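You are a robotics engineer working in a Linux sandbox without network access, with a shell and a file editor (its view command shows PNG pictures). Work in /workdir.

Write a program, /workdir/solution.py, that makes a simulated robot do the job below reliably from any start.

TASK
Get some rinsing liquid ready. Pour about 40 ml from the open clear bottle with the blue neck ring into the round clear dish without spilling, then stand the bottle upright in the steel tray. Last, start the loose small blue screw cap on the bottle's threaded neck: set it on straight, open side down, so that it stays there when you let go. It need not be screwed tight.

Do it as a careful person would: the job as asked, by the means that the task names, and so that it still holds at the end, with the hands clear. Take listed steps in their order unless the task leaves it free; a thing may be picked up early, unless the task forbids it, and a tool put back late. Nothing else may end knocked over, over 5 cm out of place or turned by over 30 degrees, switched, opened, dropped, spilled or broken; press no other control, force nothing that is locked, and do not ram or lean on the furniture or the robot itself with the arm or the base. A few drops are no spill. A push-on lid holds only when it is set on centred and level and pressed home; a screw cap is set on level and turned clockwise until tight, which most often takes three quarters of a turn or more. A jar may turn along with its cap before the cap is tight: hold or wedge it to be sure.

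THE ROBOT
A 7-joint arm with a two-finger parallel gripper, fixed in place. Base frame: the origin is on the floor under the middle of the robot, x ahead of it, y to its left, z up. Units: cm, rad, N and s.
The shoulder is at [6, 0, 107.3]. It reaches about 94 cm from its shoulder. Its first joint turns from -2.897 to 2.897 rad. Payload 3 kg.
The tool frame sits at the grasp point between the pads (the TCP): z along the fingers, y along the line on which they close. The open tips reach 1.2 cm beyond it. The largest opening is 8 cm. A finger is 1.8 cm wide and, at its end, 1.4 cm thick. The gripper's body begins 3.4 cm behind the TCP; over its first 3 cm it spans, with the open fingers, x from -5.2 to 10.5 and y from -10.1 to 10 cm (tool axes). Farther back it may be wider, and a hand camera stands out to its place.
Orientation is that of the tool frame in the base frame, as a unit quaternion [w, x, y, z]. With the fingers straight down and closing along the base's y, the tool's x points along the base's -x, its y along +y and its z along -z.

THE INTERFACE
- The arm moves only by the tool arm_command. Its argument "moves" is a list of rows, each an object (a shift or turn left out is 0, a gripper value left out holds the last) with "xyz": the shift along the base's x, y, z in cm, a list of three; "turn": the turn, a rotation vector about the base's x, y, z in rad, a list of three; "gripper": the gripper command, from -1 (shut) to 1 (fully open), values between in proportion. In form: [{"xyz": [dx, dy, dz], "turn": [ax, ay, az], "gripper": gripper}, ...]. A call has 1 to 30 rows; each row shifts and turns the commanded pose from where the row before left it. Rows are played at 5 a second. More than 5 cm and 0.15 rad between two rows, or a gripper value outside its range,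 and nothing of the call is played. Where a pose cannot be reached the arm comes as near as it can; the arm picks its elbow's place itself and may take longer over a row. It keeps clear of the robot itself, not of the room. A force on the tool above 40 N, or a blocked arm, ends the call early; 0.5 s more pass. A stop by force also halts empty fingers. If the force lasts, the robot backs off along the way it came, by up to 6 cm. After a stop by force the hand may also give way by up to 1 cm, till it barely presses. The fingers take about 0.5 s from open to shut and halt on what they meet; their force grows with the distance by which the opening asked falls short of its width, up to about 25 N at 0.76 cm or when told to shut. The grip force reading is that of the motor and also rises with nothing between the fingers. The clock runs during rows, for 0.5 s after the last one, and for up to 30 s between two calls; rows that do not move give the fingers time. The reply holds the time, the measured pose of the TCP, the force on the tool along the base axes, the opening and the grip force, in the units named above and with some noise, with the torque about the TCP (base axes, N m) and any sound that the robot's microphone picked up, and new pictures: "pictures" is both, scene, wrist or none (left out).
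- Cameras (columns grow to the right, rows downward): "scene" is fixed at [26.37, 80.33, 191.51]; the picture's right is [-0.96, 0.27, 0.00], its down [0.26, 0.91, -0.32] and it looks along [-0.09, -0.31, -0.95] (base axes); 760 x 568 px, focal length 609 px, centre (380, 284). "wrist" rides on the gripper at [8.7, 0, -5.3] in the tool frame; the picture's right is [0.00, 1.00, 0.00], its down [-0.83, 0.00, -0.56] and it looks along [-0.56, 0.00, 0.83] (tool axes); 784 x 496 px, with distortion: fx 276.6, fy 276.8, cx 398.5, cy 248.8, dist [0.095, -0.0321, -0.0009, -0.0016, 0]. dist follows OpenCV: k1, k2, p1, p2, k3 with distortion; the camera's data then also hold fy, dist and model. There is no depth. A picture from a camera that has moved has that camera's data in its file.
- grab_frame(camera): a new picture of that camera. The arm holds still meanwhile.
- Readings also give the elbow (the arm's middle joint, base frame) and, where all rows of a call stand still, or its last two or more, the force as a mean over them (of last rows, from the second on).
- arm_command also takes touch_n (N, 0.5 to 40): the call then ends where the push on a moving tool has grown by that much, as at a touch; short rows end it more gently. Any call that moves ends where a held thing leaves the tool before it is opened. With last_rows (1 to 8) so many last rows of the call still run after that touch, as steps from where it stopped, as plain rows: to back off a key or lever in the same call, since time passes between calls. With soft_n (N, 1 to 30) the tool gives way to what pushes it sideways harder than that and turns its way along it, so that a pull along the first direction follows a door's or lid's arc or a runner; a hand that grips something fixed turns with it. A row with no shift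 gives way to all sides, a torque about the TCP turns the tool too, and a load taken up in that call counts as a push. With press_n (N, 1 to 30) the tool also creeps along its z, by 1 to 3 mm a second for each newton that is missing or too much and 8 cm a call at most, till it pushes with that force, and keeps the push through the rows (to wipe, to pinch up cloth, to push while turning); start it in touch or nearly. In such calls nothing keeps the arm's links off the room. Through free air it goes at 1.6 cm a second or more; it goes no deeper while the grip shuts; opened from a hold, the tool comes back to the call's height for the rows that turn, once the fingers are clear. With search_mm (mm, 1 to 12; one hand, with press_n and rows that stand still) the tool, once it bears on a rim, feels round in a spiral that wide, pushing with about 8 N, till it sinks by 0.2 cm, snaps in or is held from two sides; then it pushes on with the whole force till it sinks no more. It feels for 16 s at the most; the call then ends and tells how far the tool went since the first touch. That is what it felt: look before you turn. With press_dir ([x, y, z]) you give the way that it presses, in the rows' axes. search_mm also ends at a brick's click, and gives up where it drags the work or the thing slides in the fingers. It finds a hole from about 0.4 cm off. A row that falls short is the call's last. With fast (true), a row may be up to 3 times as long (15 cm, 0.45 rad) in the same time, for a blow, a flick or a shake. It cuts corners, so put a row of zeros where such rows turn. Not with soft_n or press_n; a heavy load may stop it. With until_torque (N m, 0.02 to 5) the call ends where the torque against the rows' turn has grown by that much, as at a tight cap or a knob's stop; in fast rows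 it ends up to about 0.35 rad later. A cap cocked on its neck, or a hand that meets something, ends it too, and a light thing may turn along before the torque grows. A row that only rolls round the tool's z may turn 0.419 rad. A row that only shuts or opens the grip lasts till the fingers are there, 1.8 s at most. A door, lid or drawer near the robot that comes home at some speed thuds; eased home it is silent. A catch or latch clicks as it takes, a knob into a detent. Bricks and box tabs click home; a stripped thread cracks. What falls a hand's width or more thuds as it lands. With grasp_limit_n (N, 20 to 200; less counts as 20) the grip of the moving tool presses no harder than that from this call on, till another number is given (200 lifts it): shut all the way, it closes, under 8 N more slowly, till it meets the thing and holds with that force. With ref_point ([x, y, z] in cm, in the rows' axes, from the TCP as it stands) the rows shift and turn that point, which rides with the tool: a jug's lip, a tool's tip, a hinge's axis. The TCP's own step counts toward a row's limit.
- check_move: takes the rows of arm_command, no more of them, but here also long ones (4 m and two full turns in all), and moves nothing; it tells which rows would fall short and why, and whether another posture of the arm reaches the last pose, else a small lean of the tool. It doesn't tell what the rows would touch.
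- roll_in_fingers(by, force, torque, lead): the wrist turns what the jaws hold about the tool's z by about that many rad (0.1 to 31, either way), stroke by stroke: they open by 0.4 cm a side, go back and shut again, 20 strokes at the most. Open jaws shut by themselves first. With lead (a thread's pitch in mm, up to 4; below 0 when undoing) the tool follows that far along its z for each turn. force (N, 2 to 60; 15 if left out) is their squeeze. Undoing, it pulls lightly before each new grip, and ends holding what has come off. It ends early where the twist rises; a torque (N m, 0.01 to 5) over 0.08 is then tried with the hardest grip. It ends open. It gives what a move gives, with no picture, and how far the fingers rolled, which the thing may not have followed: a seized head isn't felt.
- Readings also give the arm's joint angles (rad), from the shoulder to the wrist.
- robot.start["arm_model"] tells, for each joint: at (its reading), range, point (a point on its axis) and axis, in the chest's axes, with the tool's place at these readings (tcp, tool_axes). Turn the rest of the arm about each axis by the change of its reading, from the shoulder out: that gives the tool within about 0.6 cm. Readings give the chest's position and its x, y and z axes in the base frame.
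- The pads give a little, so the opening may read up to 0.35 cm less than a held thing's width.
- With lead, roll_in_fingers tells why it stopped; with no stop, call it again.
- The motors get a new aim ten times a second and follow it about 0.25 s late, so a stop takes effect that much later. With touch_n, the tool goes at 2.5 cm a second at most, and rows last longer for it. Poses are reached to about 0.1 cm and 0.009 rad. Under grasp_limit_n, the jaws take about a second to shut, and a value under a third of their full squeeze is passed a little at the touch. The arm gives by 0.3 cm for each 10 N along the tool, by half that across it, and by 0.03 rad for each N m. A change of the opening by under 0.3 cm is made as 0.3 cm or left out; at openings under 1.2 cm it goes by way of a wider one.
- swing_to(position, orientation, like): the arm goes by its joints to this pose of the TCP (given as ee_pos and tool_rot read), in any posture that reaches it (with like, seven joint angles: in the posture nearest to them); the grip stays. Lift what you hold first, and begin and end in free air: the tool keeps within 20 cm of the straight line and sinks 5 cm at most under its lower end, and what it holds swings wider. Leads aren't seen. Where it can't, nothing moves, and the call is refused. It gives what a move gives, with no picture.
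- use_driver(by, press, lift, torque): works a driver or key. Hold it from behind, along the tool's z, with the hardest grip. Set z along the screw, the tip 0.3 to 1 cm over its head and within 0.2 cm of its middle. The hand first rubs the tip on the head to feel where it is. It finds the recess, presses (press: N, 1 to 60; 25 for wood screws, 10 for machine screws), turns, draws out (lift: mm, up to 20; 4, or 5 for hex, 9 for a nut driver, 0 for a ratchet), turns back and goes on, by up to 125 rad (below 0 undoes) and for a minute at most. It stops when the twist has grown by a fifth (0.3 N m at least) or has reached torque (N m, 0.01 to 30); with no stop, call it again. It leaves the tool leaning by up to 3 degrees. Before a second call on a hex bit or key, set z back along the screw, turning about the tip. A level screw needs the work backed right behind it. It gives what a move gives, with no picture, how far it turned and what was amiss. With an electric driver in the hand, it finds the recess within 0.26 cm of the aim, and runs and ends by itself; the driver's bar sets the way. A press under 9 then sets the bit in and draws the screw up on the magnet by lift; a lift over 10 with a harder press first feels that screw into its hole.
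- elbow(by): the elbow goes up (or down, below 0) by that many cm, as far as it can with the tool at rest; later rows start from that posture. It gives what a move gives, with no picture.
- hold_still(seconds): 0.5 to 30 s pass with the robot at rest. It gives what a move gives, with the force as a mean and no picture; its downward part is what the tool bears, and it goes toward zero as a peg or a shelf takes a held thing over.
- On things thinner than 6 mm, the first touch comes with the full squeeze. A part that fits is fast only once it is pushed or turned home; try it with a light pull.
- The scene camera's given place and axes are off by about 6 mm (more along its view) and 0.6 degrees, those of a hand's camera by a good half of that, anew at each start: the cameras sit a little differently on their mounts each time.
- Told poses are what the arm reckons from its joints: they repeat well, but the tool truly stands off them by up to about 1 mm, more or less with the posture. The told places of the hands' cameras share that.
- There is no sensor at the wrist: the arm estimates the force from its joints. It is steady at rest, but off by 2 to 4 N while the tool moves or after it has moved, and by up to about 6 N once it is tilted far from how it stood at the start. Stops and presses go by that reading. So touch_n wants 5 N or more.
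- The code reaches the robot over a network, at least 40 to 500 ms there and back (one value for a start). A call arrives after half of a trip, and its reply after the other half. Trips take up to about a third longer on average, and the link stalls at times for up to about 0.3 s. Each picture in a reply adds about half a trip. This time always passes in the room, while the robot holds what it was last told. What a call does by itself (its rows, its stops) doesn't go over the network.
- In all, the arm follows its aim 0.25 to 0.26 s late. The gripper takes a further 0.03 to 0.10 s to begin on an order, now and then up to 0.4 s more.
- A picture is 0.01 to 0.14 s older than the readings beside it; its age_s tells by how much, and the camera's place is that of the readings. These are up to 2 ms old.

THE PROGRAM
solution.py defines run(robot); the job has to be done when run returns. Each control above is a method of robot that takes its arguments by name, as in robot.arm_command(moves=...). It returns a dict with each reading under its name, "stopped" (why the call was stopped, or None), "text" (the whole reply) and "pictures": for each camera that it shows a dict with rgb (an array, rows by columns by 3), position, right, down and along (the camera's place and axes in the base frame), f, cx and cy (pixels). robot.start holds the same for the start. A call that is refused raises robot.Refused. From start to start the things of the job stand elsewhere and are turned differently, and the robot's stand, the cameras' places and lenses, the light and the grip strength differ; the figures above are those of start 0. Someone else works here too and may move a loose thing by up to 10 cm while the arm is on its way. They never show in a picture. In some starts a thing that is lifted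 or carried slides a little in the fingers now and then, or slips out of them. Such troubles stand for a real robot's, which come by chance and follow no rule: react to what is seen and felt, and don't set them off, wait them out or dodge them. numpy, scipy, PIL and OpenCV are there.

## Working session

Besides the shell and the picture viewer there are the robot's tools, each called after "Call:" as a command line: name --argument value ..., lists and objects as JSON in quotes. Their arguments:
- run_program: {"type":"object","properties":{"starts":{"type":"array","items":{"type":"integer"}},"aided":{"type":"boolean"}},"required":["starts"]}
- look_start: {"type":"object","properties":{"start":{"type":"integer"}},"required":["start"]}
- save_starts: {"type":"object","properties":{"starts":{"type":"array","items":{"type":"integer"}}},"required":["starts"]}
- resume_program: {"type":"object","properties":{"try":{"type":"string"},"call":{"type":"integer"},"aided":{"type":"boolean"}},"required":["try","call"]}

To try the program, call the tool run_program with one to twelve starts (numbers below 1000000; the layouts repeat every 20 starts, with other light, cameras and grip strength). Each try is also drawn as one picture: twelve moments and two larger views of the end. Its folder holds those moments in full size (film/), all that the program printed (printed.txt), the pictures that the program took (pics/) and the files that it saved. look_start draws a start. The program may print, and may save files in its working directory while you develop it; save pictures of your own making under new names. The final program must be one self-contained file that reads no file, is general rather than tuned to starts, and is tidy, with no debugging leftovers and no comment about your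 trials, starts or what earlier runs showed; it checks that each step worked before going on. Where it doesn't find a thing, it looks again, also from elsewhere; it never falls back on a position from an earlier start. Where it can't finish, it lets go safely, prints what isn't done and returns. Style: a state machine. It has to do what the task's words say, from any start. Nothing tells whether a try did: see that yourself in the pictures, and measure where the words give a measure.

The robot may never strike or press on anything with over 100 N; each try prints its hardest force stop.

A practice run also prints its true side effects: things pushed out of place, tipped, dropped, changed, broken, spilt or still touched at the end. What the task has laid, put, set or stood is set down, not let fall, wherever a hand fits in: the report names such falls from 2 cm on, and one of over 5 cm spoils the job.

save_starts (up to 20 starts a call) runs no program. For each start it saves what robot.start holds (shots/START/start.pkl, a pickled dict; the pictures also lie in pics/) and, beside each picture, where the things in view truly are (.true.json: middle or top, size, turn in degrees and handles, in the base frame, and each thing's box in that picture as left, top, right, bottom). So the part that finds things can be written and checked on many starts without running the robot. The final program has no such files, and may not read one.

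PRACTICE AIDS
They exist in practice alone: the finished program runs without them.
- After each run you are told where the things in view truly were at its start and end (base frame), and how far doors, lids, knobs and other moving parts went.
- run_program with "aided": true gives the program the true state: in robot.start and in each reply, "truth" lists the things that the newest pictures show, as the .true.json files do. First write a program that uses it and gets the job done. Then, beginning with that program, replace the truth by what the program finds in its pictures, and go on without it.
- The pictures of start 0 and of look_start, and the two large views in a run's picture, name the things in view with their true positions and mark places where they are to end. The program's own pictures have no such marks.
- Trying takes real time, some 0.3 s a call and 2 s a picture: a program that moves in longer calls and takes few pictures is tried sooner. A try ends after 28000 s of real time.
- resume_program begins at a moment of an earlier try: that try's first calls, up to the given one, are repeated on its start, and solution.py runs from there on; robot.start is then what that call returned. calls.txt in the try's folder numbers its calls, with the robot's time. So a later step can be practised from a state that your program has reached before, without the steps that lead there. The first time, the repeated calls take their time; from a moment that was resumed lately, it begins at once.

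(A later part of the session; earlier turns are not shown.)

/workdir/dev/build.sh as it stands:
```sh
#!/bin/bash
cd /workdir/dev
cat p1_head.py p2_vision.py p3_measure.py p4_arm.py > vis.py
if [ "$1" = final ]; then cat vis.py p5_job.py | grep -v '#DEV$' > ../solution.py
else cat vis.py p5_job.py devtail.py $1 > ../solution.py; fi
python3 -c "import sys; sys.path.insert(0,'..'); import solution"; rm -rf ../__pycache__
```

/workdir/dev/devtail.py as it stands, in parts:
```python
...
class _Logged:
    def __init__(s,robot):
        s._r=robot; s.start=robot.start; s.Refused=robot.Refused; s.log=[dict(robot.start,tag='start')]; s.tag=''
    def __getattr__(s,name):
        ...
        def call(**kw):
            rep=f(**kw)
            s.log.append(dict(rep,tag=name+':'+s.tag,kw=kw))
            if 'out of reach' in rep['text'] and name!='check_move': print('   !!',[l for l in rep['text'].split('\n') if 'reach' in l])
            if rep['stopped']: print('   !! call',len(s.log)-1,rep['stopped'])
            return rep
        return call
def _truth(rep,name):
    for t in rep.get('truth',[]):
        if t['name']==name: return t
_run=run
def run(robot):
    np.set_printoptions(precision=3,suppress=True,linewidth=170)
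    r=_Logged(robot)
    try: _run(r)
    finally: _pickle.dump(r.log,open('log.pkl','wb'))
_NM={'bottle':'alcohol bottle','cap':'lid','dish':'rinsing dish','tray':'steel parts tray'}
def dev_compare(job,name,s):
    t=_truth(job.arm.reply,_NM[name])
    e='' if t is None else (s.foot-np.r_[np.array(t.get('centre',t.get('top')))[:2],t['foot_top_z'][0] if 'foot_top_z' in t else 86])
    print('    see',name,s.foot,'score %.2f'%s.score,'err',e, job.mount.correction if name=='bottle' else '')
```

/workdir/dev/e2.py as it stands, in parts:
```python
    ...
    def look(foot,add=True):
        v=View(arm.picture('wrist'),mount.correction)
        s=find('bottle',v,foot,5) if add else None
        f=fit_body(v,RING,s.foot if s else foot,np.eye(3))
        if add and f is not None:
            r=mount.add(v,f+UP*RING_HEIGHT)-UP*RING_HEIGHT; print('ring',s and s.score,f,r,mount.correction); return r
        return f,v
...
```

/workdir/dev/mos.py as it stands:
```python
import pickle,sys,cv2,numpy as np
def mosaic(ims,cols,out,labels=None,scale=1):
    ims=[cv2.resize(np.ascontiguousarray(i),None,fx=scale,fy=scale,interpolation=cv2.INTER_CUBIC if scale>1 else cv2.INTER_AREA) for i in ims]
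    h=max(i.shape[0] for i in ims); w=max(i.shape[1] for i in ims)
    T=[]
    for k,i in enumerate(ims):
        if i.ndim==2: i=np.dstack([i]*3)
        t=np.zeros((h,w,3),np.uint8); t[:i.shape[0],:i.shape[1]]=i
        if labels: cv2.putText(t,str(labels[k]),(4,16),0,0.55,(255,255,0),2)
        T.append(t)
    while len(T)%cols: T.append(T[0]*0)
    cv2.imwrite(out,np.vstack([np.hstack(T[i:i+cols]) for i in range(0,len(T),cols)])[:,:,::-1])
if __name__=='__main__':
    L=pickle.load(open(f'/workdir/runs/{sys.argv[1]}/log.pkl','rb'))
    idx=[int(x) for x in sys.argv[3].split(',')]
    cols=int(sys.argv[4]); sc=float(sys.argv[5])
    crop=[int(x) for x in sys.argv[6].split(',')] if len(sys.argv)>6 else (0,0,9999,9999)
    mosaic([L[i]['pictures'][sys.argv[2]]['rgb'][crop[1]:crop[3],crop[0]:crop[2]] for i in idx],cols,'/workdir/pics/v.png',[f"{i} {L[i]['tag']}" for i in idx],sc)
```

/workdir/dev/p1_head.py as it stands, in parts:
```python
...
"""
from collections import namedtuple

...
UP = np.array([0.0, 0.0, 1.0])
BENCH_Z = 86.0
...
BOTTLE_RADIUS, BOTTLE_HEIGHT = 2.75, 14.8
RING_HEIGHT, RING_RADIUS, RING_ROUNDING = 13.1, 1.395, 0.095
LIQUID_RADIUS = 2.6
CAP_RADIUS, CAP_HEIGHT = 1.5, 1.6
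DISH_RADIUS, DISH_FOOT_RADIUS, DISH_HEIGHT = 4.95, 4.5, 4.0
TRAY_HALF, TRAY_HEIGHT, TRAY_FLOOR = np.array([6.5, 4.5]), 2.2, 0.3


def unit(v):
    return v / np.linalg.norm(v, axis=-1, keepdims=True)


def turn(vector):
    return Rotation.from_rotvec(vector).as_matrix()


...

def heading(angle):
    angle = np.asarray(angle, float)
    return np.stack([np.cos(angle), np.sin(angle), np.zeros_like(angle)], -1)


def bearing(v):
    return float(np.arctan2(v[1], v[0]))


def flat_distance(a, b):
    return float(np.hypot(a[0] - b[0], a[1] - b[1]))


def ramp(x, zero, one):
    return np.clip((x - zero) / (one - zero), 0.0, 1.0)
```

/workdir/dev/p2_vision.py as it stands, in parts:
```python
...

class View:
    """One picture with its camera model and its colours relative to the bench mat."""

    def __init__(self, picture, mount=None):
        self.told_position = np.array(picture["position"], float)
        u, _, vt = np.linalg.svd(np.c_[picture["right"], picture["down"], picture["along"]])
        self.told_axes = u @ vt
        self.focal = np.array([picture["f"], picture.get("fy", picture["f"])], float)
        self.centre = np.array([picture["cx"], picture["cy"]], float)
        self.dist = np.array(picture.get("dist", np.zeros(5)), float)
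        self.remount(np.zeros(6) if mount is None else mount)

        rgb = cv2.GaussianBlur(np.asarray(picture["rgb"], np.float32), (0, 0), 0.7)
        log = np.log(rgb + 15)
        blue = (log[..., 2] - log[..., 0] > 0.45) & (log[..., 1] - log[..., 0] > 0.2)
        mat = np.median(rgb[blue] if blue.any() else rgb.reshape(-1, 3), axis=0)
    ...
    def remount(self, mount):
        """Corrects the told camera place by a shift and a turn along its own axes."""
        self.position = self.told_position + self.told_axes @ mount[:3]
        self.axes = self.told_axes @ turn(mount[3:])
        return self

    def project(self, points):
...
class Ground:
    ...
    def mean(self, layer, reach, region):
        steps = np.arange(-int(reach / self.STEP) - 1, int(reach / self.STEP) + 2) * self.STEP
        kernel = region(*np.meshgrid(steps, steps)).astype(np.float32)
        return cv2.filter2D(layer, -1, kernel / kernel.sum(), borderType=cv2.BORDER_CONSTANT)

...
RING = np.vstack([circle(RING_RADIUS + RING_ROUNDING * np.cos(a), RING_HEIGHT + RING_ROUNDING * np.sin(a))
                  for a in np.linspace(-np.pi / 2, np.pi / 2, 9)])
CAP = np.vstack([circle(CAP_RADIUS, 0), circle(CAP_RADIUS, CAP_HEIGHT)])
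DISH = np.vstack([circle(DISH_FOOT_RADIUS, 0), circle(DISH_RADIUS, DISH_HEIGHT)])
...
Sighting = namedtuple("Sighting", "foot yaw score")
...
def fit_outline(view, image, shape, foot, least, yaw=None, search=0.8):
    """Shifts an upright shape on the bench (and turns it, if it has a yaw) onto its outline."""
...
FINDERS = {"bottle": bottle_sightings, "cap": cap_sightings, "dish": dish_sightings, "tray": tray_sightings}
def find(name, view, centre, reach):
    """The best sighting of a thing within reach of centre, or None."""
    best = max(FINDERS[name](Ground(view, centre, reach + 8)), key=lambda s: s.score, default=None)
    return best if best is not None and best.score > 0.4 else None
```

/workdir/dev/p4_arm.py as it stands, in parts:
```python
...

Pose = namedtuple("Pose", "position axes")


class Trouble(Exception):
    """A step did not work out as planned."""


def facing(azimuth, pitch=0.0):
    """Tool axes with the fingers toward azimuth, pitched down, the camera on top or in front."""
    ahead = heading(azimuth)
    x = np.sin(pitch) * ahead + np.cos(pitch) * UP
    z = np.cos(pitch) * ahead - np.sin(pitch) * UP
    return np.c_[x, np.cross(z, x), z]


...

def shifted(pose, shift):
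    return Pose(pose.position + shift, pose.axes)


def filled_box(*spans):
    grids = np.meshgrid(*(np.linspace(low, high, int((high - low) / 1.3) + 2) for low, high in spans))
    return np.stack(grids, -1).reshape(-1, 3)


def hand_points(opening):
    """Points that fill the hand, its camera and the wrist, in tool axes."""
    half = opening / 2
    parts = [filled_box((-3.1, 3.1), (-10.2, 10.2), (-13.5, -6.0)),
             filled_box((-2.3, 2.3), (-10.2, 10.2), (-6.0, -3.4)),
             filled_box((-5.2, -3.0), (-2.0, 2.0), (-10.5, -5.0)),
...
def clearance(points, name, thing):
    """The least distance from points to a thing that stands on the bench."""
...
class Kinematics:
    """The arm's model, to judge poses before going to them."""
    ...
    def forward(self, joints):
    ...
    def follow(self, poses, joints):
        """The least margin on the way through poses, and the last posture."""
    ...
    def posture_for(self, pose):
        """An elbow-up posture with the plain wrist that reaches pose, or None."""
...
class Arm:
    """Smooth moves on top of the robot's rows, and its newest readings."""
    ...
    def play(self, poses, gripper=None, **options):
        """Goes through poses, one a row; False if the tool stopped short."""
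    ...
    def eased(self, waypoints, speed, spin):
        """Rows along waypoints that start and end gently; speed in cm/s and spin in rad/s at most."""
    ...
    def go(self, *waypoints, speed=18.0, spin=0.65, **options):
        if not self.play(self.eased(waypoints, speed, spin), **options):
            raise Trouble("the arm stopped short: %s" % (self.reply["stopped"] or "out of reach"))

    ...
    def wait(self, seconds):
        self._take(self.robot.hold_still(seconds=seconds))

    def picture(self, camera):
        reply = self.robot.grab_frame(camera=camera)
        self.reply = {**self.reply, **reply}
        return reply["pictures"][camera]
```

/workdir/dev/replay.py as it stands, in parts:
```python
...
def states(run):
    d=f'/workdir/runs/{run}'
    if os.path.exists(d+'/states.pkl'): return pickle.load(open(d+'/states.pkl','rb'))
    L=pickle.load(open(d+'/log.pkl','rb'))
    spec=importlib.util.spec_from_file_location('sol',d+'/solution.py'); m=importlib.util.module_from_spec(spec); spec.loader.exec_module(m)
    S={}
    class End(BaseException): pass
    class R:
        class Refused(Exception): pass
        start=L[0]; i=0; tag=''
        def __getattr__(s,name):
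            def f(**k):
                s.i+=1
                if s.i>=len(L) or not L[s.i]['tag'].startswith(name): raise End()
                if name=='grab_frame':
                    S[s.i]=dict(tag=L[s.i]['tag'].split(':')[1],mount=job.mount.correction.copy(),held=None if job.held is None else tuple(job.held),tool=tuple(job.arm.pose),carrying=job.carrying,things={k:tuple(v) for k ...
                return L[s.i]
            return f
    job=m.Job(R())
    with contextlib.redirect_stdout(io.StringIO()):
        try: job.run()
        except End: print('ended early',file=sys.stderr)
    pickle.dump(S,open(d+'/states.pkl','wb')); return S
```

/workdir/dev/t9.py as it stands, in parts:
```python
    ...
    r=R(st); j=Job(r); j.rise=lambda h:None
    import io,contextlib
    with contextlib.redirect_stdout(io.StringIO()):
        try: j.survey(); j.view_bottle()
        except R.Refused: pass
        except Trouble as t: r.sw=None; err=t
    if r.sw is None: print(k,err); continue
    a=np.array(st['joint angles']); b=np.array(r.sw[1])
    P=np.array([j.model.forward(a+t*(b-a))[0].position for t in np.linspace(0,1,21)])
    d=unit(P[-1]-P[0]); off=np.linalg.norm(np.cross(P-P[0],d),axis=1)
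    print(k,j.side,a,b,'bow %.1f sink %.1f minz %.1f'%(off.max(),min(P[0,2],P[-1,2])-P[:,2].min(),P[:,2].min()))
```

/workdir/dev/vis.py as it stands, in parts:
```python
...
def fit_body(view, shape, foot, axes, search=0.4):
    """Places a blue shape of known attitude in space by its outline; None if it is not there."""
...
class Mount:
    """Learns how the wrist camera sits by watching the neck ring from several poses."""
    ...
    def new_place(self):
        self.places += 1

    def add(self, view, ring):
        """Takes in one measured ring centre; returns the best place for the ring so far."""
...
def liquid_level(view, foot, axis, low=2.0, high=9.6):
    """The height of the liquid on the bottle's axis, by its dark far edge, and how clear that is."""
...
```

```bash
cd /workdir/dev; python3 - <<'E'
import pickle
from mos import mosaic
L=pickle.load(open(f'/workdir/runs/011_start5/log.pkl','rb'))
for i,l in enumerate(L):
    print(i,l['tag'],l.get('time_s'),[t for t in l.get('truth',[]) if t['name']=='alcohol bottle'])
mosaic([L[i]['pictures']['wrist']['rgb'][150:496,200:600] for i in (1,4,5,7)],4,'/workdir/pics/v.png',[1,4,5,7],1.0)
E
```

```text
0 start 32.5 [{'name': 'alcohol bottle', 'centre': [42.9, 68.0, 93.6], 'size': [5.6, 5.6, 14.8], 'yaw': 45.0, 'tilt': 23, 'foot_top_z': [85.3, 102.0]}]
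1 grab_frame: None [{'name': 'alcohol bottle', 'centre': [42.7, 68.1, 93.6], 'size': [5.6, 5.6, 14.8], 'yaw': 45.0, 'tilt': 21, 'foot_top_z': [85.3, 101.9]}]
2 grab_frame: None [{'name': 'alcohol bottle', 'centre': [42.7, 68.2, 93.6], 'size': [5.6, 5.6, 14.8], 'yaw': 44.0, 'tilt': 21, 'foot_top_z': [85.3, 101.9]}]
3 hold_still: 35.0 [{'name': 'alcohol bottle', 'centre': [42.7, 68.2, 93.6], 'size': [5.6, 5.6, 14.8], 'yaw': 44.0, 'tilt': 21, 'foot_top_z': [85.3, 101.9]}]
4 grab_frame: None [{'name': 'alcohol bottle', 'centre': [42.7, 68.2, 93.6], 'size': [5.6, 5.6, 14.8], 'yaw': 44.0, 'tilt': 21, 'foot_top_z': [85.3, 101.9]}]
5 arm_command: 37.2 [{'name': 'alcohol bottle', 'centre': [42.4, 70.8, 93.5], 'size': [5.6, 5.6, 14.8], 'yaw': 38.0, 'tilt': 27, 'foot_top_z': [85.5, 101.5]}]
6 hold_still: 39.1 [{'name': 'alcohol bottle', 'centre': [42.4, 70.8, 93.5], 'size': [5.6, 5.6, 14.8], 'yaw': 38.0, 'tilt': 27, 'foot_top_z': [85.5, 101.5]}]
7 grab_frame: None [{'name': 'alcohol bottle', 'centre': [42.4, 70.8, 93.5], 'size': [5.6, 5.6, 14.8], 'yaw': 38.0, 'tilt': 27, 'foot_top_z': [85.5, 101.5]}]
```

View /workdir/pics/v.png

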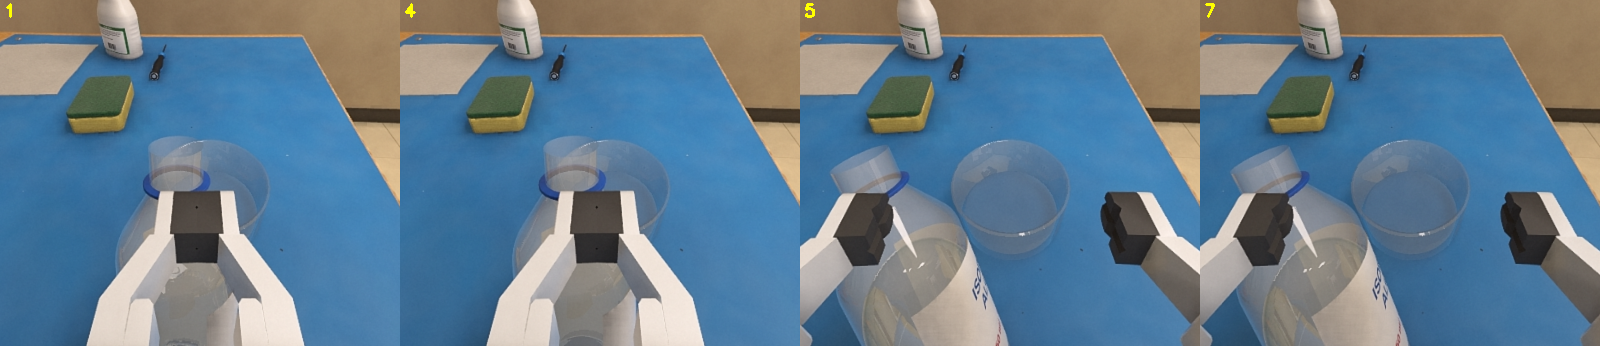

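```bash
cd /workdir/dev; cp p5_job.py p5_old.py; python3 - <<'E'
s=open('p1_head.py').read()
s=s.replace("CAP_RADIUS, CAP_HEIGHT = 1.5, 1.6","CAP_RADIUS, CAP_HEIGHT = 1.475, 1.53")
s=s.replace("np.array([6.5, 4.5]), 2.2, 0.3","np.array([6.5, 4.5]), 2.2, 0.37")
open('p1_head.py','w').write(s)
s=open('p2_vision.py').read()
s=s.replace('''class View:
    """One picture with its camera model and its colours relative to the bench mat."""

    def __init__(self, picture, mount=None):
        self.told_position = np.array(picture["position"], float)
        u, _, vt = np.linalg.svd(np.c_[picture["right"], picture["down"], picture["along"]])
        self.told_axes = u @ vt
''','''def camera_pose(picture):
    u, _, vt = np.linalg.svd(np.c_[picture["right"], picture["down"], picture["along"]])
    return Pose(np.array(picture["position"], float), u @ vt)


class View:
    """One picture with its camera model and its colours relative to the bench mat."""

    def __init__(self, picture, mount=None, pose=None):
        self.told_position, self.told_axes = pose or camera_pose(picture)
''')
open('p2_vision.py','w').write(s)
s=open('p4_arm.py').read()
s=s.replace('''Pose = namedtuple("Pose", "position axes")


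class Trouble(Exception):
    """A step did not work out as planned."""
''','''class Trouble(Exception):
    """A step did not work out as planned; lost names a thing that has to be searched for."""

    def __init__(self, message, lost=None):
        super().__init__(message)
        self.lost = lost
''')
s=s.replace('''def shifted(pose, shift):
    return Pose(pose.position + shift, pose.axes)


''','')
open('p4_arm.py','w').write(s)
s=open('p1_head.py').read()
s=s.replace('''

def unit(v):''','''
Pose = namedtuple("Pose", "position axes")


def unit(v):''')
s=s.replace('''def heading(angle):''','''def shifted(pose, shift):
    return Pose(pose.position + shift, pose.axes)


def carried(frame, pose):
    """A pose that is given within frame, in the base frame."""
    return Pose(frame.position + frame.axes @ pose.position, frame.axes @ pose.axes)


def within(frame, pose):
    return Pose((pose.position - frame.position) @ frame.axes, frame.axes.T @ pose.axes)


def heading(angle):''')
open('p1_head.py','w').write(s)
E
cat > p5_job.py <<'E'
# ---------------------------------------------------------------- the job

POUR, STAND, CLOSE = "pour 40 ml into the dish", "stand the bottle in the tray", "start the cap on the neck"

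WANTED_ML, SHORT_BY_ML = 40.0, 2.5
ML_PER_CM = np.pi * LIQUID_RADIUS ** 2
# Tilted by POUR_TILT, the bottle drains toward POUR_LEVEL; each further rad lowers that by LEVEL_PER_RAD.
# After DRAIN_SECONDS it still lags behind that level by a share of the dose.
POUR_TILT, POUR_LEVEL, LEVEL_PER_RAD = np.radians(85.0), 5.53, 24.0
DRAIN_SECONDS, DRAIN_LAG = 6.0, 0.14
PEEK_TILT = np.radians(60.0)

GRIP_HEIGHT, CARRY_HEIGHT, SWING_HEIGHT = 8.0, 2.8, 30.0
CAP_GRIP_HEIGHT, CAP_CARRY_HEIGHT = 1.5, 24.0
OPEN, BOTTLE_SQUEEZE, CAP_OPENING = 8.0, 4.5, 4.8
REACH, MOVED_BY = 92.0, 12.0

BOTTLE_PROFILE = np.array([[2.75, 0, 0], [2.75, 0, 5.0], [2.75, 0, 7.5], [2.75, 0, 9.8],
                           [2.1, 0, 11.4], [1.5, 0, RING_HEIGHT], [1.2, 0, BOTTLE_HEIGHT]])
CAP_TRIES = 0.15 * np.array([[0, 0], [1, 0], [-1, 0], [0, 1], [0, -1], [2, 0], [-2, 0],
                             [1, 1], [-1, -1], [1, -1], [-1, 1]])


def holding(held, foot, azimuth, tilt=0.0):
    """The tool pose that puts a thing's foot at foot, tipped toward azimuth; held is its pose in the tool."""
    axes = turn(UP * azimuth) @ turn([0.0, tilt, 0.0]) @ held.axes.T
    return Pose(foot - axes @ held.position, axes)


def plain_hold(height, pitch):
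    """The pose in the tool of a thing gripped squarely at height, the fingers pitched down."""
    axes = facing(0.0, pitch).T
    return Pose(axes @ (-height * UP), axes)


SIDE_HOLD = plain_hold(GRIP_HEIGHT, 0.0)


def entry(foot, azimuth):
    """The hand's way in to a standing bottle, from behind and above."""
    grip = holding(SIDE_HOLD, foot, azimuth)
    return [shifted(grip, up * UP - back * heading(azimuth))
            for back, up in ((9.0, 5.0), (4.5, 1.0), (0.0, 0.0))]


def overlook(foot, azimuth, height=SWING_HEIGHT, back=7.0):
    """A tool pose from which the wrist camera looks down at a standing bottle."""
    return Pose(foot + height * UP - back * heading(azimuth), facing(azimuth, 0.95))


def pouring(held, dish, azimuth, tilt):
    """The tool pose on the way from upright beside the dish to the lip over it, just clear of the rim."""
    profile = BOTTLE_PROFILE @ (turn(UP * azimuth) @ turn([0.0, tilt, 0.0])).T
    share = ramp(tilt, 0.0, PEEK_TILT)
    foot = dish - (10.0 - 9.0 * share) * heading(azimuth) - profile[-1]
    foot[2] = dish[2] + CARRY_HEIGHT + share * (DISH_HEIGHT + 1.2 - CARRY_HEIGHT) - profile[:, 2].min()
    return holding(held, foot, azimuth, tilt)


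class Job:
    """The state machine: each state does one step, checks it and names the next state."""

    VISITS = 10

    def __init__(self, robot):
        self.robot = robot
        self.arm = Arm(robot)
        self.model = Kinematics(robot.start)
        self.camera = within(self.arm.pose, camera_pose(robot.start["pictures"]["wrist"]))
        self.mount = Mount()
        self.bench = np.r_[self.model.shoulder[:2], BENCH_Z]
        self.things = {}
        self.views = []
        self.side, self.azimuth, self.pitch = -1.0, 0.0, np.pi / 2
        self.carrying = None
        self.held = None
        self.held_as_seen = None
        self.full_level = self.level = None
        self.last_dose = None
        self.tilt_bias = 0.0
        self.done = {POUR: False, STAND: False, CLOSE: False}

    def run(self):
        state, visits = self.survey, Counter()
        while state is not None:
            visits[state] += 1
            if visits[state] > self.VISITS:
                state = self.give_up
            print("%.0f s: %s" % (self.arm.reply["time_s"], state.__name__))
            self.robot.tag = state.__name__  #DEV
            self.robot.job = self  #DEV
            try:
                state = state()
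            except (Trouble, self.robot.Refused) as trouble:
                print("  trouble:", trouble)
                self.things.pop(getattr(trouble, "lost", None), None)
                state = None if state == self.give_up else self.recover
        for step, done in self.done.items():
            print(("done: " if done else "NOT done: ") + step)

    # ------------------------------------------------------------ looking

    def wrist_view(self):
        """A picture whose camera is placed by the tool's pose, so that eye and hand agree."""
        return View(self.arm.picture("wrist"), self.mount.correction, carried(self.arm.pose, self.camera))

    def refine(self, view, *names):
        """Updates the things that a wrist picture shows well; returns their names."""
        seen = []
        for name in names:
            known = self.things[name].foot
            sighting = find(name, view, np.r_[known[:2], self.bench[2]], MOVED_BY)
            if sighting and sighting.score > 0.55 and np.linalg.norm(sighting.foot - view.position) < 60:
                self.things[name] = sighting
                seen.append(name)
                dev_compare(self, name, sighting)  #DEV
        return seen

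    def look_for_missing(self, view, centre, reach):
        for name in FINDERS:
            sighting = None if name in self.things else find(name, view, centre, reach)
            if sighting:
                self.things[name] = sighting
                dev_compare(self, name, sighting)  #DEV
        return len(self.things) == len(FINDERS)

    def sight_ring(self, view):
        """Measures where the standing bottle is; False if it has gone from where it stood."""
        known = self.things["bottle"].foot
        foot = fit_body(view, RING, known, np.eye(3))
        if foot is None or flat_distance(foot, known) > 1.5:
            sighting = find("bottle", view, known, MOVED_BY)
            if sighting is None:
                raise Trouble("the bottle is not in view", lost="bottle")
            foot = fit_body(view, RING, sighting.foot, np.eye(3))
            if foot is None or flat_distance(foot, known) > 1.5:
                self.things["bottle"] = sighting
                self.mount.new_place()
                return False
        foot = self.mount.add(view, foot + RING_HEIGHT * UP) - RING_HEIGHT * UP
        view.remount(self.mount.correction)
        self.things["bottle"] = Sighting(foot, None, 1.0)
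        dev_compare(self, "bottle", self.things["bottle"])  #DEV
        return True

    def held_pose(self):
        return carried(self.arm.pose, self.held)

    def grips(self, radius):
        return abs(self.arm.opening + 0.05 - 2 * radius) < 0.4

    def follow_bottle(self, view):
        """Keeps up with the bottle in the fingers; True if it has slid since the last look."""
        tool, bottle = self.arm.pose, self.held_pose()
        fits = (fit_body(view, RING, bottle.position - drop * bottle.axes[:, 2], bottle.axes, search=0.7)
                for drop in (0.0, 1.0, 2.0))
        foot = next((fit for fit in fits if fit is not None), None)
        if foot is None or not self.grips(BOTTLE_RADIUS):
            raise Trouble("the bottle is not in the fingers as it was")
        seen = (foot - tool.position) @ tool.axes
        if self.held_as_seen is None:
            self.held_as_seen = seen
        shift = seen - self.held_as_seen
        ring = foot + RING_HEIGHT * bottle.axes[:, 2]
        pixels = np.linalg.norm(view.project(ring) - view.project(ring - tool.axes @ shift))
        print("    ring in hand", seen, "shift", shift, "px %.2f" % pixels, self.arm.opening, self.arm.reply["gripper_force"])  #DEV
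        if pixels < 1.0 and np.linalg.norm(shift) < 0.1:
            return False
        print("  the bottle has slid by %.2f cm" % np.linalg.norm(shift))
        self.held, self.held_as_seen = shifted(self.held, shift), seen
        return True

    def read_level(self, view, bottle):
        """The liquid's level, which is never above the last one read nor far below it."""
        span = (3.0, 9.7) if self.level is None else (self.level - 2.4, self.level + 0.4)
        level, clearness = liquid_level(view, bottle.position, bottle.axes[:, 2], *span)
        print("    level %.2f clear %.2f" % (level, clearness))  #DEV
        return level, clearness

    # ------------------------------------------------------------ planning

    def outward(self, point):
        return bearing(point - self.model.shoulder)

    def room(self, poses, opening, *names):
        """The least gap between the hand at poses and the named things."""
        points = np.vstack([pose.position + hand_points(opening) @ pose.axes.T for pose in poses])
        return min(clearance(points, name, self.things[name]) for name in names)

    def ease(self, poses):
        """The arm's least margin along poses."""
        joints = self.model.posture_for(poses[0])
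        return -np.inf if joints is None else self.model.follow(poses, joints)[0]

    def best_azimuth(self, point, side, poses_for, *obstacles):
        """Of the ways to face point from one side, the one with most margin and room: (merit, azimuth)."""
        choices = []
        for aside in np.radians(np.arange(15, 101, 7)):
            azimuth = self.outward(point) + side * aside
            poses = poses_for(azimuth)
            merit = min(self.ease(poses), 0.5)
            if obstacles:
                merit = min(merit, (self.room(poses, OPEN, *obstacles) - 0.3) / 1.5)
            choices.append((merit - 0.05 * abs(aside - 0.95), azimuth))
        return max(choices)

    def plan_grip(self, side, foot):
        return self.best_azimuth(foot, side, lambda azimuth: entry(foot, azimuth), "dish", "tray")

    def plan_pour(self, side):
        dish, tilts = self.things["dish"].foot, np.radians([0, 20, 40, 60, 75, 90])
        return self.best_azimuth(dish, side, lambda azimuth: [pouring(SIDE_HOLD, dish, azimuth, t) for t in tilts])

    def plan_side(self):
        """From which side the hand comes at the bottle, for all that is still to do with it."""
        def merit(side):
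            plans = [self.plan_grip(side, self.things["bottle"].foot), self.plan_grip(side, self.place_in_tray())]
            if not self.done[POUR]:
                plans.append(self.plan_pour(side))
            print("    side", side, [round(float(p[0]), 2) for p in plans])  #DEV
            return min(plans)[0] - 0.1 * side
        return max((-1.0, 1.0), key=merit)

    def place_in_tray(self):
        """The tray's middle, or a little along it if that leaves the hand more room at the cap."""
        tray, cap = self.things["tray"], self.things["cap"]
        places = [tray.foot + along * heading(tray.yaw) + TRAY_FLOOR * UP for along in (0, -0.8, 0.8, -1.6, 1.6)]
        return max(places, key=lambda place: min(flat_distance(place, cap.foot), 11.0))

    def plan_cap(self):
        """The azimuth and pitch at which the hand takes the cap with most room."""
        cap, choices = self.things["cap"].foot, []
        for pitch in np.radians([90, 75, 100, 62]):
            held = plain_hold(CAP_GRIP_HEIGHT, pitch)
            for aside in np.radians(np.arange(-285, 16, 15)):
                azimuth = self.outward(cap) + aside
                poses = [holding(held, cap + up * UP, azimuth) for up in (0.0, 3.0, 7.0, 11.0, CAP_CARRY_HEIGHT)]
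                room = self.room(poses, CAP_OPENING, "bottle", "dish", "tray")
                if room > 0.2:
                    merit = min(self.ease([poses[0], poses[-1]]), room / 4, 0.5)
                    choices.append((merit - 0.02 * abs(aside + 1.3) - 0.5 * abs(pitch - np.pi / 2), azimuth, pitch))
            if choices and max(choices)[0] > 0.2:
                break
        if not choices or max(choices)[0] < -0.3:
            raise Trouble("there is no room to take the cap")
        print("    cap plan", np.array(max(choices)))  #DEV
        return max(choices)[1:]

    # ------------------------------------------------------------ moving

    def rise(self, height):
        lift = self.bench[2] + height - self.arm.aim.position[2]
        if lift > 0.1:
            self.arm.go(shifted(self.arm.aim, lift * UP))

    def swing(self, pose):
        joints = self.model.posture_for(pose)
        if joints is None:
            raise Trouble("a pose is out of reach")
        start = self.arm.joints
        parts = int(np.abs(joints - start).max() / 2.2) + 1
        for share in np.arange(1, parts) / parts:
            midway = start + share * (joints - start)
            self.arm.swing(self.model.forward(midway)[0], midway)
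        self.arm.swing(pose, joints)

    def carry(self, place, azimuth):
        """Takes the upright bottle to above place, low over the bench, and watches it on the way."""
        start, first = self.held_pose().position, self.azimuth
        sweep = (azimuth - first + np.pi) % (2 * np.pi) - np.pi
        way = np.linspace([*start[:2], self.bench[2]], [*place[:2], self.bench[2]], 30)
        over_dish = clearance(way, "dish", self.things["dish"]) < BOTTLE_RADIUS + 1.0
        height = (DISH_HEIGHT + 0.8 if over_dish else CARRY_HEIGHT) * UP
        for share in np.linspace(0, 1, int(flat_distance(start, place) / 14) + 2):
            self.azimuth = first + share * sweep
            foot = way[0] + share * (way[-1] - way[0]) + height
            self.arm.go(holding(self.held, foot, self.azimuth), speed=9.0, spin=0.4)
            self.follow_bottle(self.wrist_view())
            if np.linalg.norm(self.held.position - SIDE_HOLD.position) > 2.0:
                raise Trouble("the bottle has slid down in the fingers")

    def tip(self, start, end, spin):
        tilts = np.linspace(start, end, int(abs(end - start) / 0.15) + 2)[1:]
        self.arm.go(*(pouring(self.held, self.things["dish"].foot, self.azimuth, t) for t in tilts),
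                    speed=12.0, spin=spin)

    def bottle_tilt(self):
        return float(np.arccos(min(self.held_pose().axes[2, 2], 1.0)))

    def lower(self, place):
        """Sinks the held thing till it bears on something; returns how far above place that is."""
        target = holding(self.held, place - 0.9 * UP, self.azimuth)
        for _ in range(6):
            before = self.arm.pose.position
            if self.arm.play(self.arm.eased([target], 1.5, 0.3), touch_n=6.0):
                break
            if np.linalg.norm(self.arm.pose.position - before) < 0.2:
                break
        print("    lowered to", self.held_pose().position - place)  #DEV
        return self.held_pose().position[2] - place[2]

    def release_bottle(self):
        """Opens the fingers and backs out the way they came."""
        foot = self.held_pose().position
        self.arm.grip(OPEN)
        self.carrying = None
        self.things["bottle"] = Sighting(np.r_[foot[:2], min(foot[2], self.bench[2] + TRAY_FLOOR)], None, 1.0)
        self.mount.new_place()
        back = -heading(self.azimuth)
        self.arm.go(shifted(self.arm.aim, 4.5 * back + 1.0 * UP), speed=5.0)
        if self.arm.reply.get("time_s") and self.level: self.dev_level()  #DEV
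        self.arm.go(shifted(self.arm.aim, 4.5 * back + 4.0 * UP), shifted(self.arm.aim, 4.5 * back + 11.0 * UP))

    def dev_level(self):  #DEV
        view = self.wrist_view()  #DEV
        foot = fit_body(view, RING, self.things["bottle"].foot, np.eye(3), 0.8)  #DEV
        if foot is not None: print("    STANDING poured %.1f" % ((self.full_level - self.read_level(view, Pose(foot, np.eye(3)))[0]) * ML_PER_CM))  #DEV
  #DEV
    def free_hand(self):
        """Puts what the hand holds back where it was taken from, or lets it stand where it has slipped to."""
        if self.carrying == "bottle":
            if self.grips(BOTTLE_RADIUS):
                if self.bottle_tilt() > 0.1:
                    self.tip(self.bottle_tilt(), 0.0, 0.5)
                place = self.taken_from
                if np.linalg.norm(self.held.position - SIDE_HOLD.position) > 2.0 or self.taken_from is None:
                    place = np.r_[self.held_pose().position[:2], self.bench[2]]
                else:
                    self.taken_from = None
                    self.carry(place, self.plan_grip(self.side, place)[1])
                self.lower(place)
            self.release_bottle()
        elif self.carrying == "cap":
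            if self.grips(CAP_RADIUS) and self.taken_from is not None:
                place, self.taken_from = self.taken_from, None
                self.azimuth = self.plan_cap()[0]
                self.rise(CAP_CARRY_HEIGHT)
                self.swing(holding(self.held, place + CAP_CARRY_HEIGHT * UP, self.azimuth))
                self.arm.go(holding(self.held, place + 1.0 * UP, self.azimuth))
                self.lower(place)
            self.arm.grip(CAP_OPENING)
            self.carrying = None
        self.rise(CAP_CARRY_HEIGHT)

    # ------------------------------------------------------------ states

    def next_step(self):
        return self.view_cap if self.done[STAND] else self.view_bottle

    def survey(self):
        """Finds the things in the scene picture."""
        if self.look_for_missing(View(self.arm.picture("scene")), self.bench, REACH):
            return self.next_step()
        return self.search

    def search(self):
        """Looks for missing things from several places, which also takes the arm out of the scene's way."""
        known = [self.outward(thing.foot) for thing in self.things.values()]
        middle = np.mean(known) if known else self.outward(self.arm.pose.position)
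        self.rise(SWING_HEIGHT)
        for azimuth in middle + np.array([0.0, 0.45, 0.9, -0.45, -0.9]):
            self.swing(overlook(self.bench + 55.0 * heading(azimuth), azimuth - 0.3))
            if (self.look_for_missing(self.wrist_view(), self.bench + 60.0 * heading(azimuth), 30.0)
                    or self.look_for_missing(View(self.arm.picture("scene")), self.bench, REACH)):
                return self.next_step()
        print("  not found:", ", ".join(name for name in FINDERS if name not in self.things))
        return self.give_up

    def view_bottle(self):
        """Looks at the bottle from above, from two directions, which also calibrates the camera."""
        self.side = self.plan_side()
        foot = self.things["bottle"].foot
        azimuths = [a for a in self.outward(foot) + self.side * np.radians(np.arange(10, 111, 10))
                    if self.ease([overlook(foot, a), overlook(foot, a, 18.0, 2.0)]) > 0.25]
        if not azimuths:
            raise Trouble("the bottle is out of reach", lost="bottle")
        self.rise(SWING_HEIGHT)
        self.arm.grip(OPEN, grasp_limit_n=200)
        self.swing(overlook(foot, azimuths[-1]))
        self.views = [self.wrist_view()]
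        if not self.refine(self.views[0], "bottle"):
            raise Trouble("the bottle is not in view", lost="bottle")
        self.mount.new_place()
        if flat_distance(self.things["bottle"].foot, foot) > 4.0 or not self.sight_ring(self.views[0]):
            return self.view_bottle
        for azimuth in (azimuths[-1], azimuths[0]):
            self.arm.go(overlook(self.things["bottle"].foot, azimuth, 18.0, 2.0))
            self.views.append(self.wrist_view())
            if not self.sight_ring(self.views[-1]):
                return self.view_bottle
        for view in self.views:
            self.refine(view.remount(self.mount.correction), "dish", "tray", "cap")
        return self.grasp_bottle

    def grasp_bottle(self):
        """Comes at the bottle from the side, reads its level on the way and grips it."""
        merit, self.azimuth = self.plan_grip(self.side, self.things["bottle"].foot)
        if merit < 0:
            raise Trouble("there is no room to take the bottle")
        levels = []
        for stage in range(3):
            pose = entry(self.things["bottle"].foot, self.azimuth)[stage]
            if stage == 0:
                self.arm.go(shifted(pose, 7.0 * UP), pose)
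            else:
                self.arm.go(pose, speed=9.0)
            view = self.wrist_view()
            if not self.sight_ring(view):
                self.arm.go(shifted(self.arm.aim, 12.0 * UP - 4.0 * heading(self.azimuth)))
                return self.view_bottle
            levels.append(self.read_level(view, Pose(self.things["bottle"].foot, np.eye(3)))[0])
            if stage == 0:
                self.views.append(view)
        foot = self.taken_from = self.things["bottle"].foot
        if self.full_level is None:
            self.bench[2] = foot[2]
        for view in self.views:
            self.refine(view.remount(self.mount.correction), "dish", "tray", "cap")
        self.views = []
        self.arm.go(shifted(self.arm.aim, foot + GRIP_HEIGHT * UP - self.arm.pose.position))
        self.arm.grip(BOTTLE_SQUEEZE)
        self.carrying, self.held_as_seen = "bottle", None
        self.held = within(self.arm.pose, Pose(foot, turn(UP * self.azimuth)))
        view = self.wrist_view()
        self.follow_bottle(view)
        levels.append(self.read_level(view, self.held_pose())[0])
        self.level = float(np.median(levels[1:]))
        if self.full_level is None:
            self.full_level = self.level
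        self.done[STAND] = False
        return self.judge_amount

    def judge_amount(self):
        """Works out from the level how much has been poured, and learns from the last dose."""
        poured = (self.full_level - self.level) * ML_PER_CM
        print("  %.1f ml poured so far" % poured)
        if self.last_dose is not None:
            tilt, before = self.last_dose
            self.tilt_bias = tilt - self.tilt_for(before, self.level)
            print("    DOSE tilt %.2f from %.2f got %.2f bias %.2f" % (np.degrees(tilt), before, self.level, np.degrees(self.tilt_bias)))  #DEV
            self.last_dose = None
        self.done[POUR] = self.done[POUR] or poured > WANTED_ML - SHORT_BY_ML
        return self.stand_bottle if self.done[POUR] else self.pour

    @staticmethod
    def tilt_for(before, after):
        return POUR_TILT + (POUR_LEVEL - after + DRAIN_LAG * (before - after)) / LEVEL_PER_RAD

    def pour(self):
        """One dose: tips the bottle till it drains to a set level, rights it and reads the level."""
        missing = WANTED_ML - (self.full_level - self.level) * ML_PER_CM
        dose = missing if missing < 20 else missing - 11
        tilt = self.tilt_for(self.level, self.level - dose / ML_PER_CM) + self.tilt_bias
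        merit, azimuth = self.plan_pour(self.side)
        if merit < 0:
            raise Trouble("the dish is out of reach", lost="dish")
        place = carried(pouring(self.held, self.things["dish"].foot, azimuth, 0.0), self.held).position
        if flat_distance(place, self.held_pose().position) > 1.0:
            self.carry(place, azimuth)

        self.tip(0.0, PEEK_TILT, 0.5)
        view = self.wrist_view()
        if self.follow_bottle(view):
            return self.regrip
        dish = fit_outline(view, np.minimum(view.grey, 0.6), DISH, self.things["dish"].foot, 0.02, search=1.0)
        dev_compare(self, "dish", dish)  #DEV
        if dish.score < 0.45:
            self.tip(PEEK_TILT, 0.0, 0.5)
            if not self.refine(view, "dish"):
                raise Trouble("the dish is not under the lip", lost="dish")
            return self.pour
        self.things["dish"] = dish

        self.tip(PEEK_TILT, tilt - 0.02, 0.35)
        self.last_dose = tilt, self.level
        self.tip(tilt - 0.02, 2 * tilt - 0.02 - self.bottle_tilt(), 0.35)
        self.arm.wait(DRAIN_SECONDS)
        self.last_dose = self.bottle_tilt(), self.level
        self.tip(tilt, 0.0, 0.5)
        self.arm.wait(1.0)
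        view = self.wrist_view()
        if self.follow_bottle(view):
            return self.regrip
        level, clearness = self.read_level(view, self.held_pose())
        if clearness < 0.4:
            return self.regrip
        self.level = level
        return self.judge_amount

    def regrip(self):
        """Stands the bottle down, where it rights itself and its level can be read anew."""
        self.free_hand()
        return self.view_bottle

    def stand_bottle(self):
        place = self.place_in_tray()
        merit, azimuth = self.plan_grip(self.side, place)
        if merit < 0:
            raise Trouble("there is no room at the tray", lost="tray")
        self.carry(place, azimuth)
        if abs(self.lower(place)) > 0.6:
            raise Trouble("the bottle does not meet the tray's floor", lost="tray")
        self.release_bottle()
        return self.check_tray

    def check_tray(self):
        """Looks from above whether the bottle stands inside the tray."""
        self.arm.go(overlook(self.things["bottle"].foot, self.azimuth, 24.0))
        view = self.wrist_view()
        self.sight_ring(view)
        if "tray" not in self.refine(view, "tray", "cap"):
            raise Trouble("the tray is not in view", lost="tray")
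        tray = self.things["tray"]
        offset = (self.things["bottle"].foot - tray.foot) @ turn(UP * tray.yaw)
        print("    in tray at", offset)  #DEV
        self.done[STAND] = bool((np.abs(offset[:2]) < TRAY_HALF - BOTTLE_RADIUS - 0.3).all())
        return self.next_step()

    def view_cap(self):
        self.azimuth, self.pitch = self.plan_cap()
        before = self.things["cap"].foot
        self.rise(CAP_CARRY_HEIGHT)
        self.swing(holding(plain_hold(CAP_GRIP_HEIGHT, self.pitch), before + CAP_CARRY_HEIGHT * UP, self.azimuth))
        if not self.refine(self.wrist_view(), "cap"):
            raise Trouble("the cap is not in view", lost="cap")
        return self.view_cap if flat_distance(before, self.things["cap"].foot) > 1.0 else self.grasp_cap

    def grasp_cap(self):
        held, foot = plain_hold(CAP_GRIP_HEIGHT, self.pitch), self.things["cap"].foot
        for up, speed in ((8.0, 16.0), (2.5, 8.0), (0.0, 5.0)):
            self.arm.go(holding(held, foot + up * UP, self.azimuth), speed=speed, gripper=CAP_OPENING / 4 - 1)
            view = self.wrist_view()
            cap = fit_outline(view, view.dye, CAP, foot, 0.008)
            dev_compare(self, "cap", cap)  #DEV
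            if cap.score < 0.5:
                return self.view_cap
            foot = self.taken_from = cap.foot
        self.arm.grip(0.0, grasp_limit_n=20)
        self.carrying = "cap"
        self.held = within(self.arm.pose, Pose(foot, turn(UP * self.azimuth)))
        self.held.position[1] = 0.0
        self.follow_cap(self.wrist_view())
        self.rise(CAP_CARRY_HEIGHT)
        return self.view_neck

    def follow_cap(self, view):
        """Checks that the cap is in the fingers."""
        if not self.grips(CAP_RADIUS):
            raise Trouble("the cap is not in the fingers")
        tool, cap = self.arm.pose, self.held_pose()
        foot = fit_body(view, CAP, cap.position, cap.axes)
        print("    cap in hand", self.held.position, foot if foot is None else ((foot - tool.position) @ tool.axes, view.project(foot + 0.75 * cap.axes[:, 2])), self.arm.opening, self.arm.reply["gripper_force"])  #DEV

    def view_neck(self):
        """Turns the hand about the neck, which shows the neck's axis free of camera errors."""
        def over(azimuth, gap):
            return holding(self.held, self.things["bottle"].foot + (BOTTLE_HEIGHT + gap) * UP, azimuth)

        turns = (0.0, 0.7, 1.4)
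        starts = sorted(self.outward(self.things["bottle"].foot) + np.radians(np.arange(-270, -84, 15)),
                        key=lambda a: abs((a - self.azimuth + np.pi) % (2 * np.pi) - np.pi))
        start = next((a for a in starts if self.ease([over(a, 8.0)] + [over(a + t, 1.0) for t in turns]) > 0.2), None)
        if start is None:
            raise Trouble("the bottle's neck is out of reach")
        self.rise(CAP_CARRY_HEIGHT)
        self.swing(over(start, 8.0))
        self.mount.new_place()
        if not self.sight_ring(self.wrist_view()):
            return self.view_neck
        for self.azimuth in start + np.array(turns):
            self.arm.go(over(self.azimuth, 1.0))
            view = self.wrist_view()
            self.follow_cap(view)
            if not self.sight_ring(view):
                return self.view_neck
        return self.set_cap

    def set_cap(self):
        """Dips the cap onto the neck, a little aside if it bears on the rim, and gives it a short turn."""
        for aside in CAP_TRIES:
            top = self.things["bottle"].foot + BOTTLE_HEIGHT * UP + turn(UP * self.azimuth)[:, :2] @ aside
            above = holding(self.held, top + 0.35 * UP, self.azimuth)
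            self.arm.go(above, speed=4.0)
            self.arm.go(shifted(self.arm.aim, above.position - self.arm.pose.position))
            self.arm.go(shifted(self.arm.aim, -0.9 * UP), speed=1.5)
            print("    try", aside, self.held_pose().position - top, self.arm.reply["ft_force"])  #DEV
            self.wrist_view()  #DEV
            if self.held_pose().position[2] < top[2] - 0.4:
                break
            self.arm.go(shifted(self.arm.aim, 1.0 * UP), speed=4.0)
        else:
            raise Trouble("the cap does not go onto the neck")
        self.arm.go(shifted(self.arm.aim, -0.7 * UP), speed=1.5)
        print("    pressed", self.held_pose().position - top, self.arm.reply["ft_force"])  #DEV
        self.azimuth -= 1.0
        self.arm.go(Pose(top + turn(-1.0 * UP) @ (self.arm.aim.position - top), turn(-1.0 * UP) @ self.arm.aim.axes), spin=0.5)
        print("    turned", self.held_pose().position - top, self.arm.reply["ft_force"], self.arm.reply["wrist_torque"])  #DEV
        self.arm.go(shifted(self.arm.aim, (self.arm.pose.position[2] - self.arm.aim.position[2]) * UP))
        self.arm.grip(CAP_OPENING + 1.0)
        self.carrying = None
        self.arm.go(shifted(self.arm.aim, 3.0 * UP), speed=6.0)
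        return self.check_cap

    def check_cap(self):
        view = self.wrist_view()
        seat = self.things["bottle"].foot + (BOTTLE_HEIGHT - 0.95) * UP
        foot = fit_body(view, CAP, seat, np.eye(3))
        print("    cap on neck", foot if foot is None else foot - seat, fit_outline(view, view.dye, CAP, seat, 0.008))  #DEV
        self.done[CLOSE] = foot is not None and np.linalg.norm(foot - seat) < 0.45
        self.rise(SWING_HEIGHT)
        return None

    def recover(self):
        self.free_hand()
        return self.next_step() if len(self.things) == len(FINDERS) else self.search

    def give_up(self):
        self.free_hand()
        return None


def run(robot):
    Job(robot).run()
E
sed -i 's/from collections import namedtuple/from collections import Counter, namedtuple/' p1_head.py
sed -i 's/        self.held_as_seen = None\n        self.full/XX/' p5_job.py
python3 - <<'E'
s=open('/workdir/dev/p5_job.py').read()
s=s.replace("        self.held_as_seen = None\n        self.full_level","        self.held_as_seen = None\n        self.taken_from = None\n        self.full_level")
open('/workdir/dev/p5_job.py','w').write(s)
s=open('/workdir/dev/devtail.py').read()
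s=s.replace("""            s.log.append(dict(rep,tag=name+':'+s.tag,kw=kw))
""","""            s.log.append(dict(rep,tag=name+':'+s.tag,kw=kw))
            j=s.__dict__.get('job')
            if j is not None and name=='grab_frame':
                s.log[-1]['state']=dict(tag=s.tag,mount=j.mount.correction.copy(),held=None if j.held is None else tuple(j.held),tool=tuple(j.arm.pose),carrying=j.carrying,things={k:tuple(v) for k,v in j.things.items()},opening=j.arm.opening,level=j.level)
            for k,n in _NM.items():
                t=_truth(rep,n)
                if t is None or 'centre' not in t or (j is not None and j.carrying==k): 
                    if j is not None and j.carrying==k: s.was.pop(k,None)
                    continue
                c=np.array(t['centre'])
                if k in s.was and np.linalg.norm(c-s.was[k][0])>0.25: print('   ** MOVED',k,s.was[k],'->',c,'call',len(s.log)-1,'tilt',t.get('tilt'))
                s.was[k]=(c,len(s.log)-1)
            snd=[l for l in rep['text'].split('\\n') if 'sound' in l or 'heard' in l]
            if snd: print('   ~~',snd)
""").replace("s.tag=''","s.tag=''; s.was={}")
s=s.replace("if rep['stopped']: print('   !! call',len(s.log)-1,rep['stopped'])","if rep['stopped'] and 'as much as was asked' not in rep['stopped']: print('   !! call',len(s.log)-1,rep['stopped'])")
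s=s.replace("""    try: _run(r)
    finally: _pickle.dump(r.log,open('log.pkl','wb'))""","""    import io,contextlib
    buf=io.StringIO()
    try:
        with contextlib.redirect_stdout(buf): _run(r)
    finally:
        _pickle.dump(r.log,open('log.pkl','wb')); open('full.txt','w').write(buf.getvalue())
        for l in buf.getvalue().split('\\n'):
            if any(k in l for k in ('trouble','**','!!','~~','slid','DOSE','STANDING','try','NOT','cap on','not found','give_up')): print(l.strip()[:150])""")
open('/workdir/dev/devtail.py','w').write(s)
s=open('/workdir/dev/replay.py').read()
s=s.replace("    spec=importlib","    if any('state' in l for l in L): return {i:l['state'] for i,l in enumerate(L) if 'state' in l}\n    spec=importlib")
open('/workdir/dev/replay.py','w').write(s)
E
./build.sh
```

```text
(no output)
```

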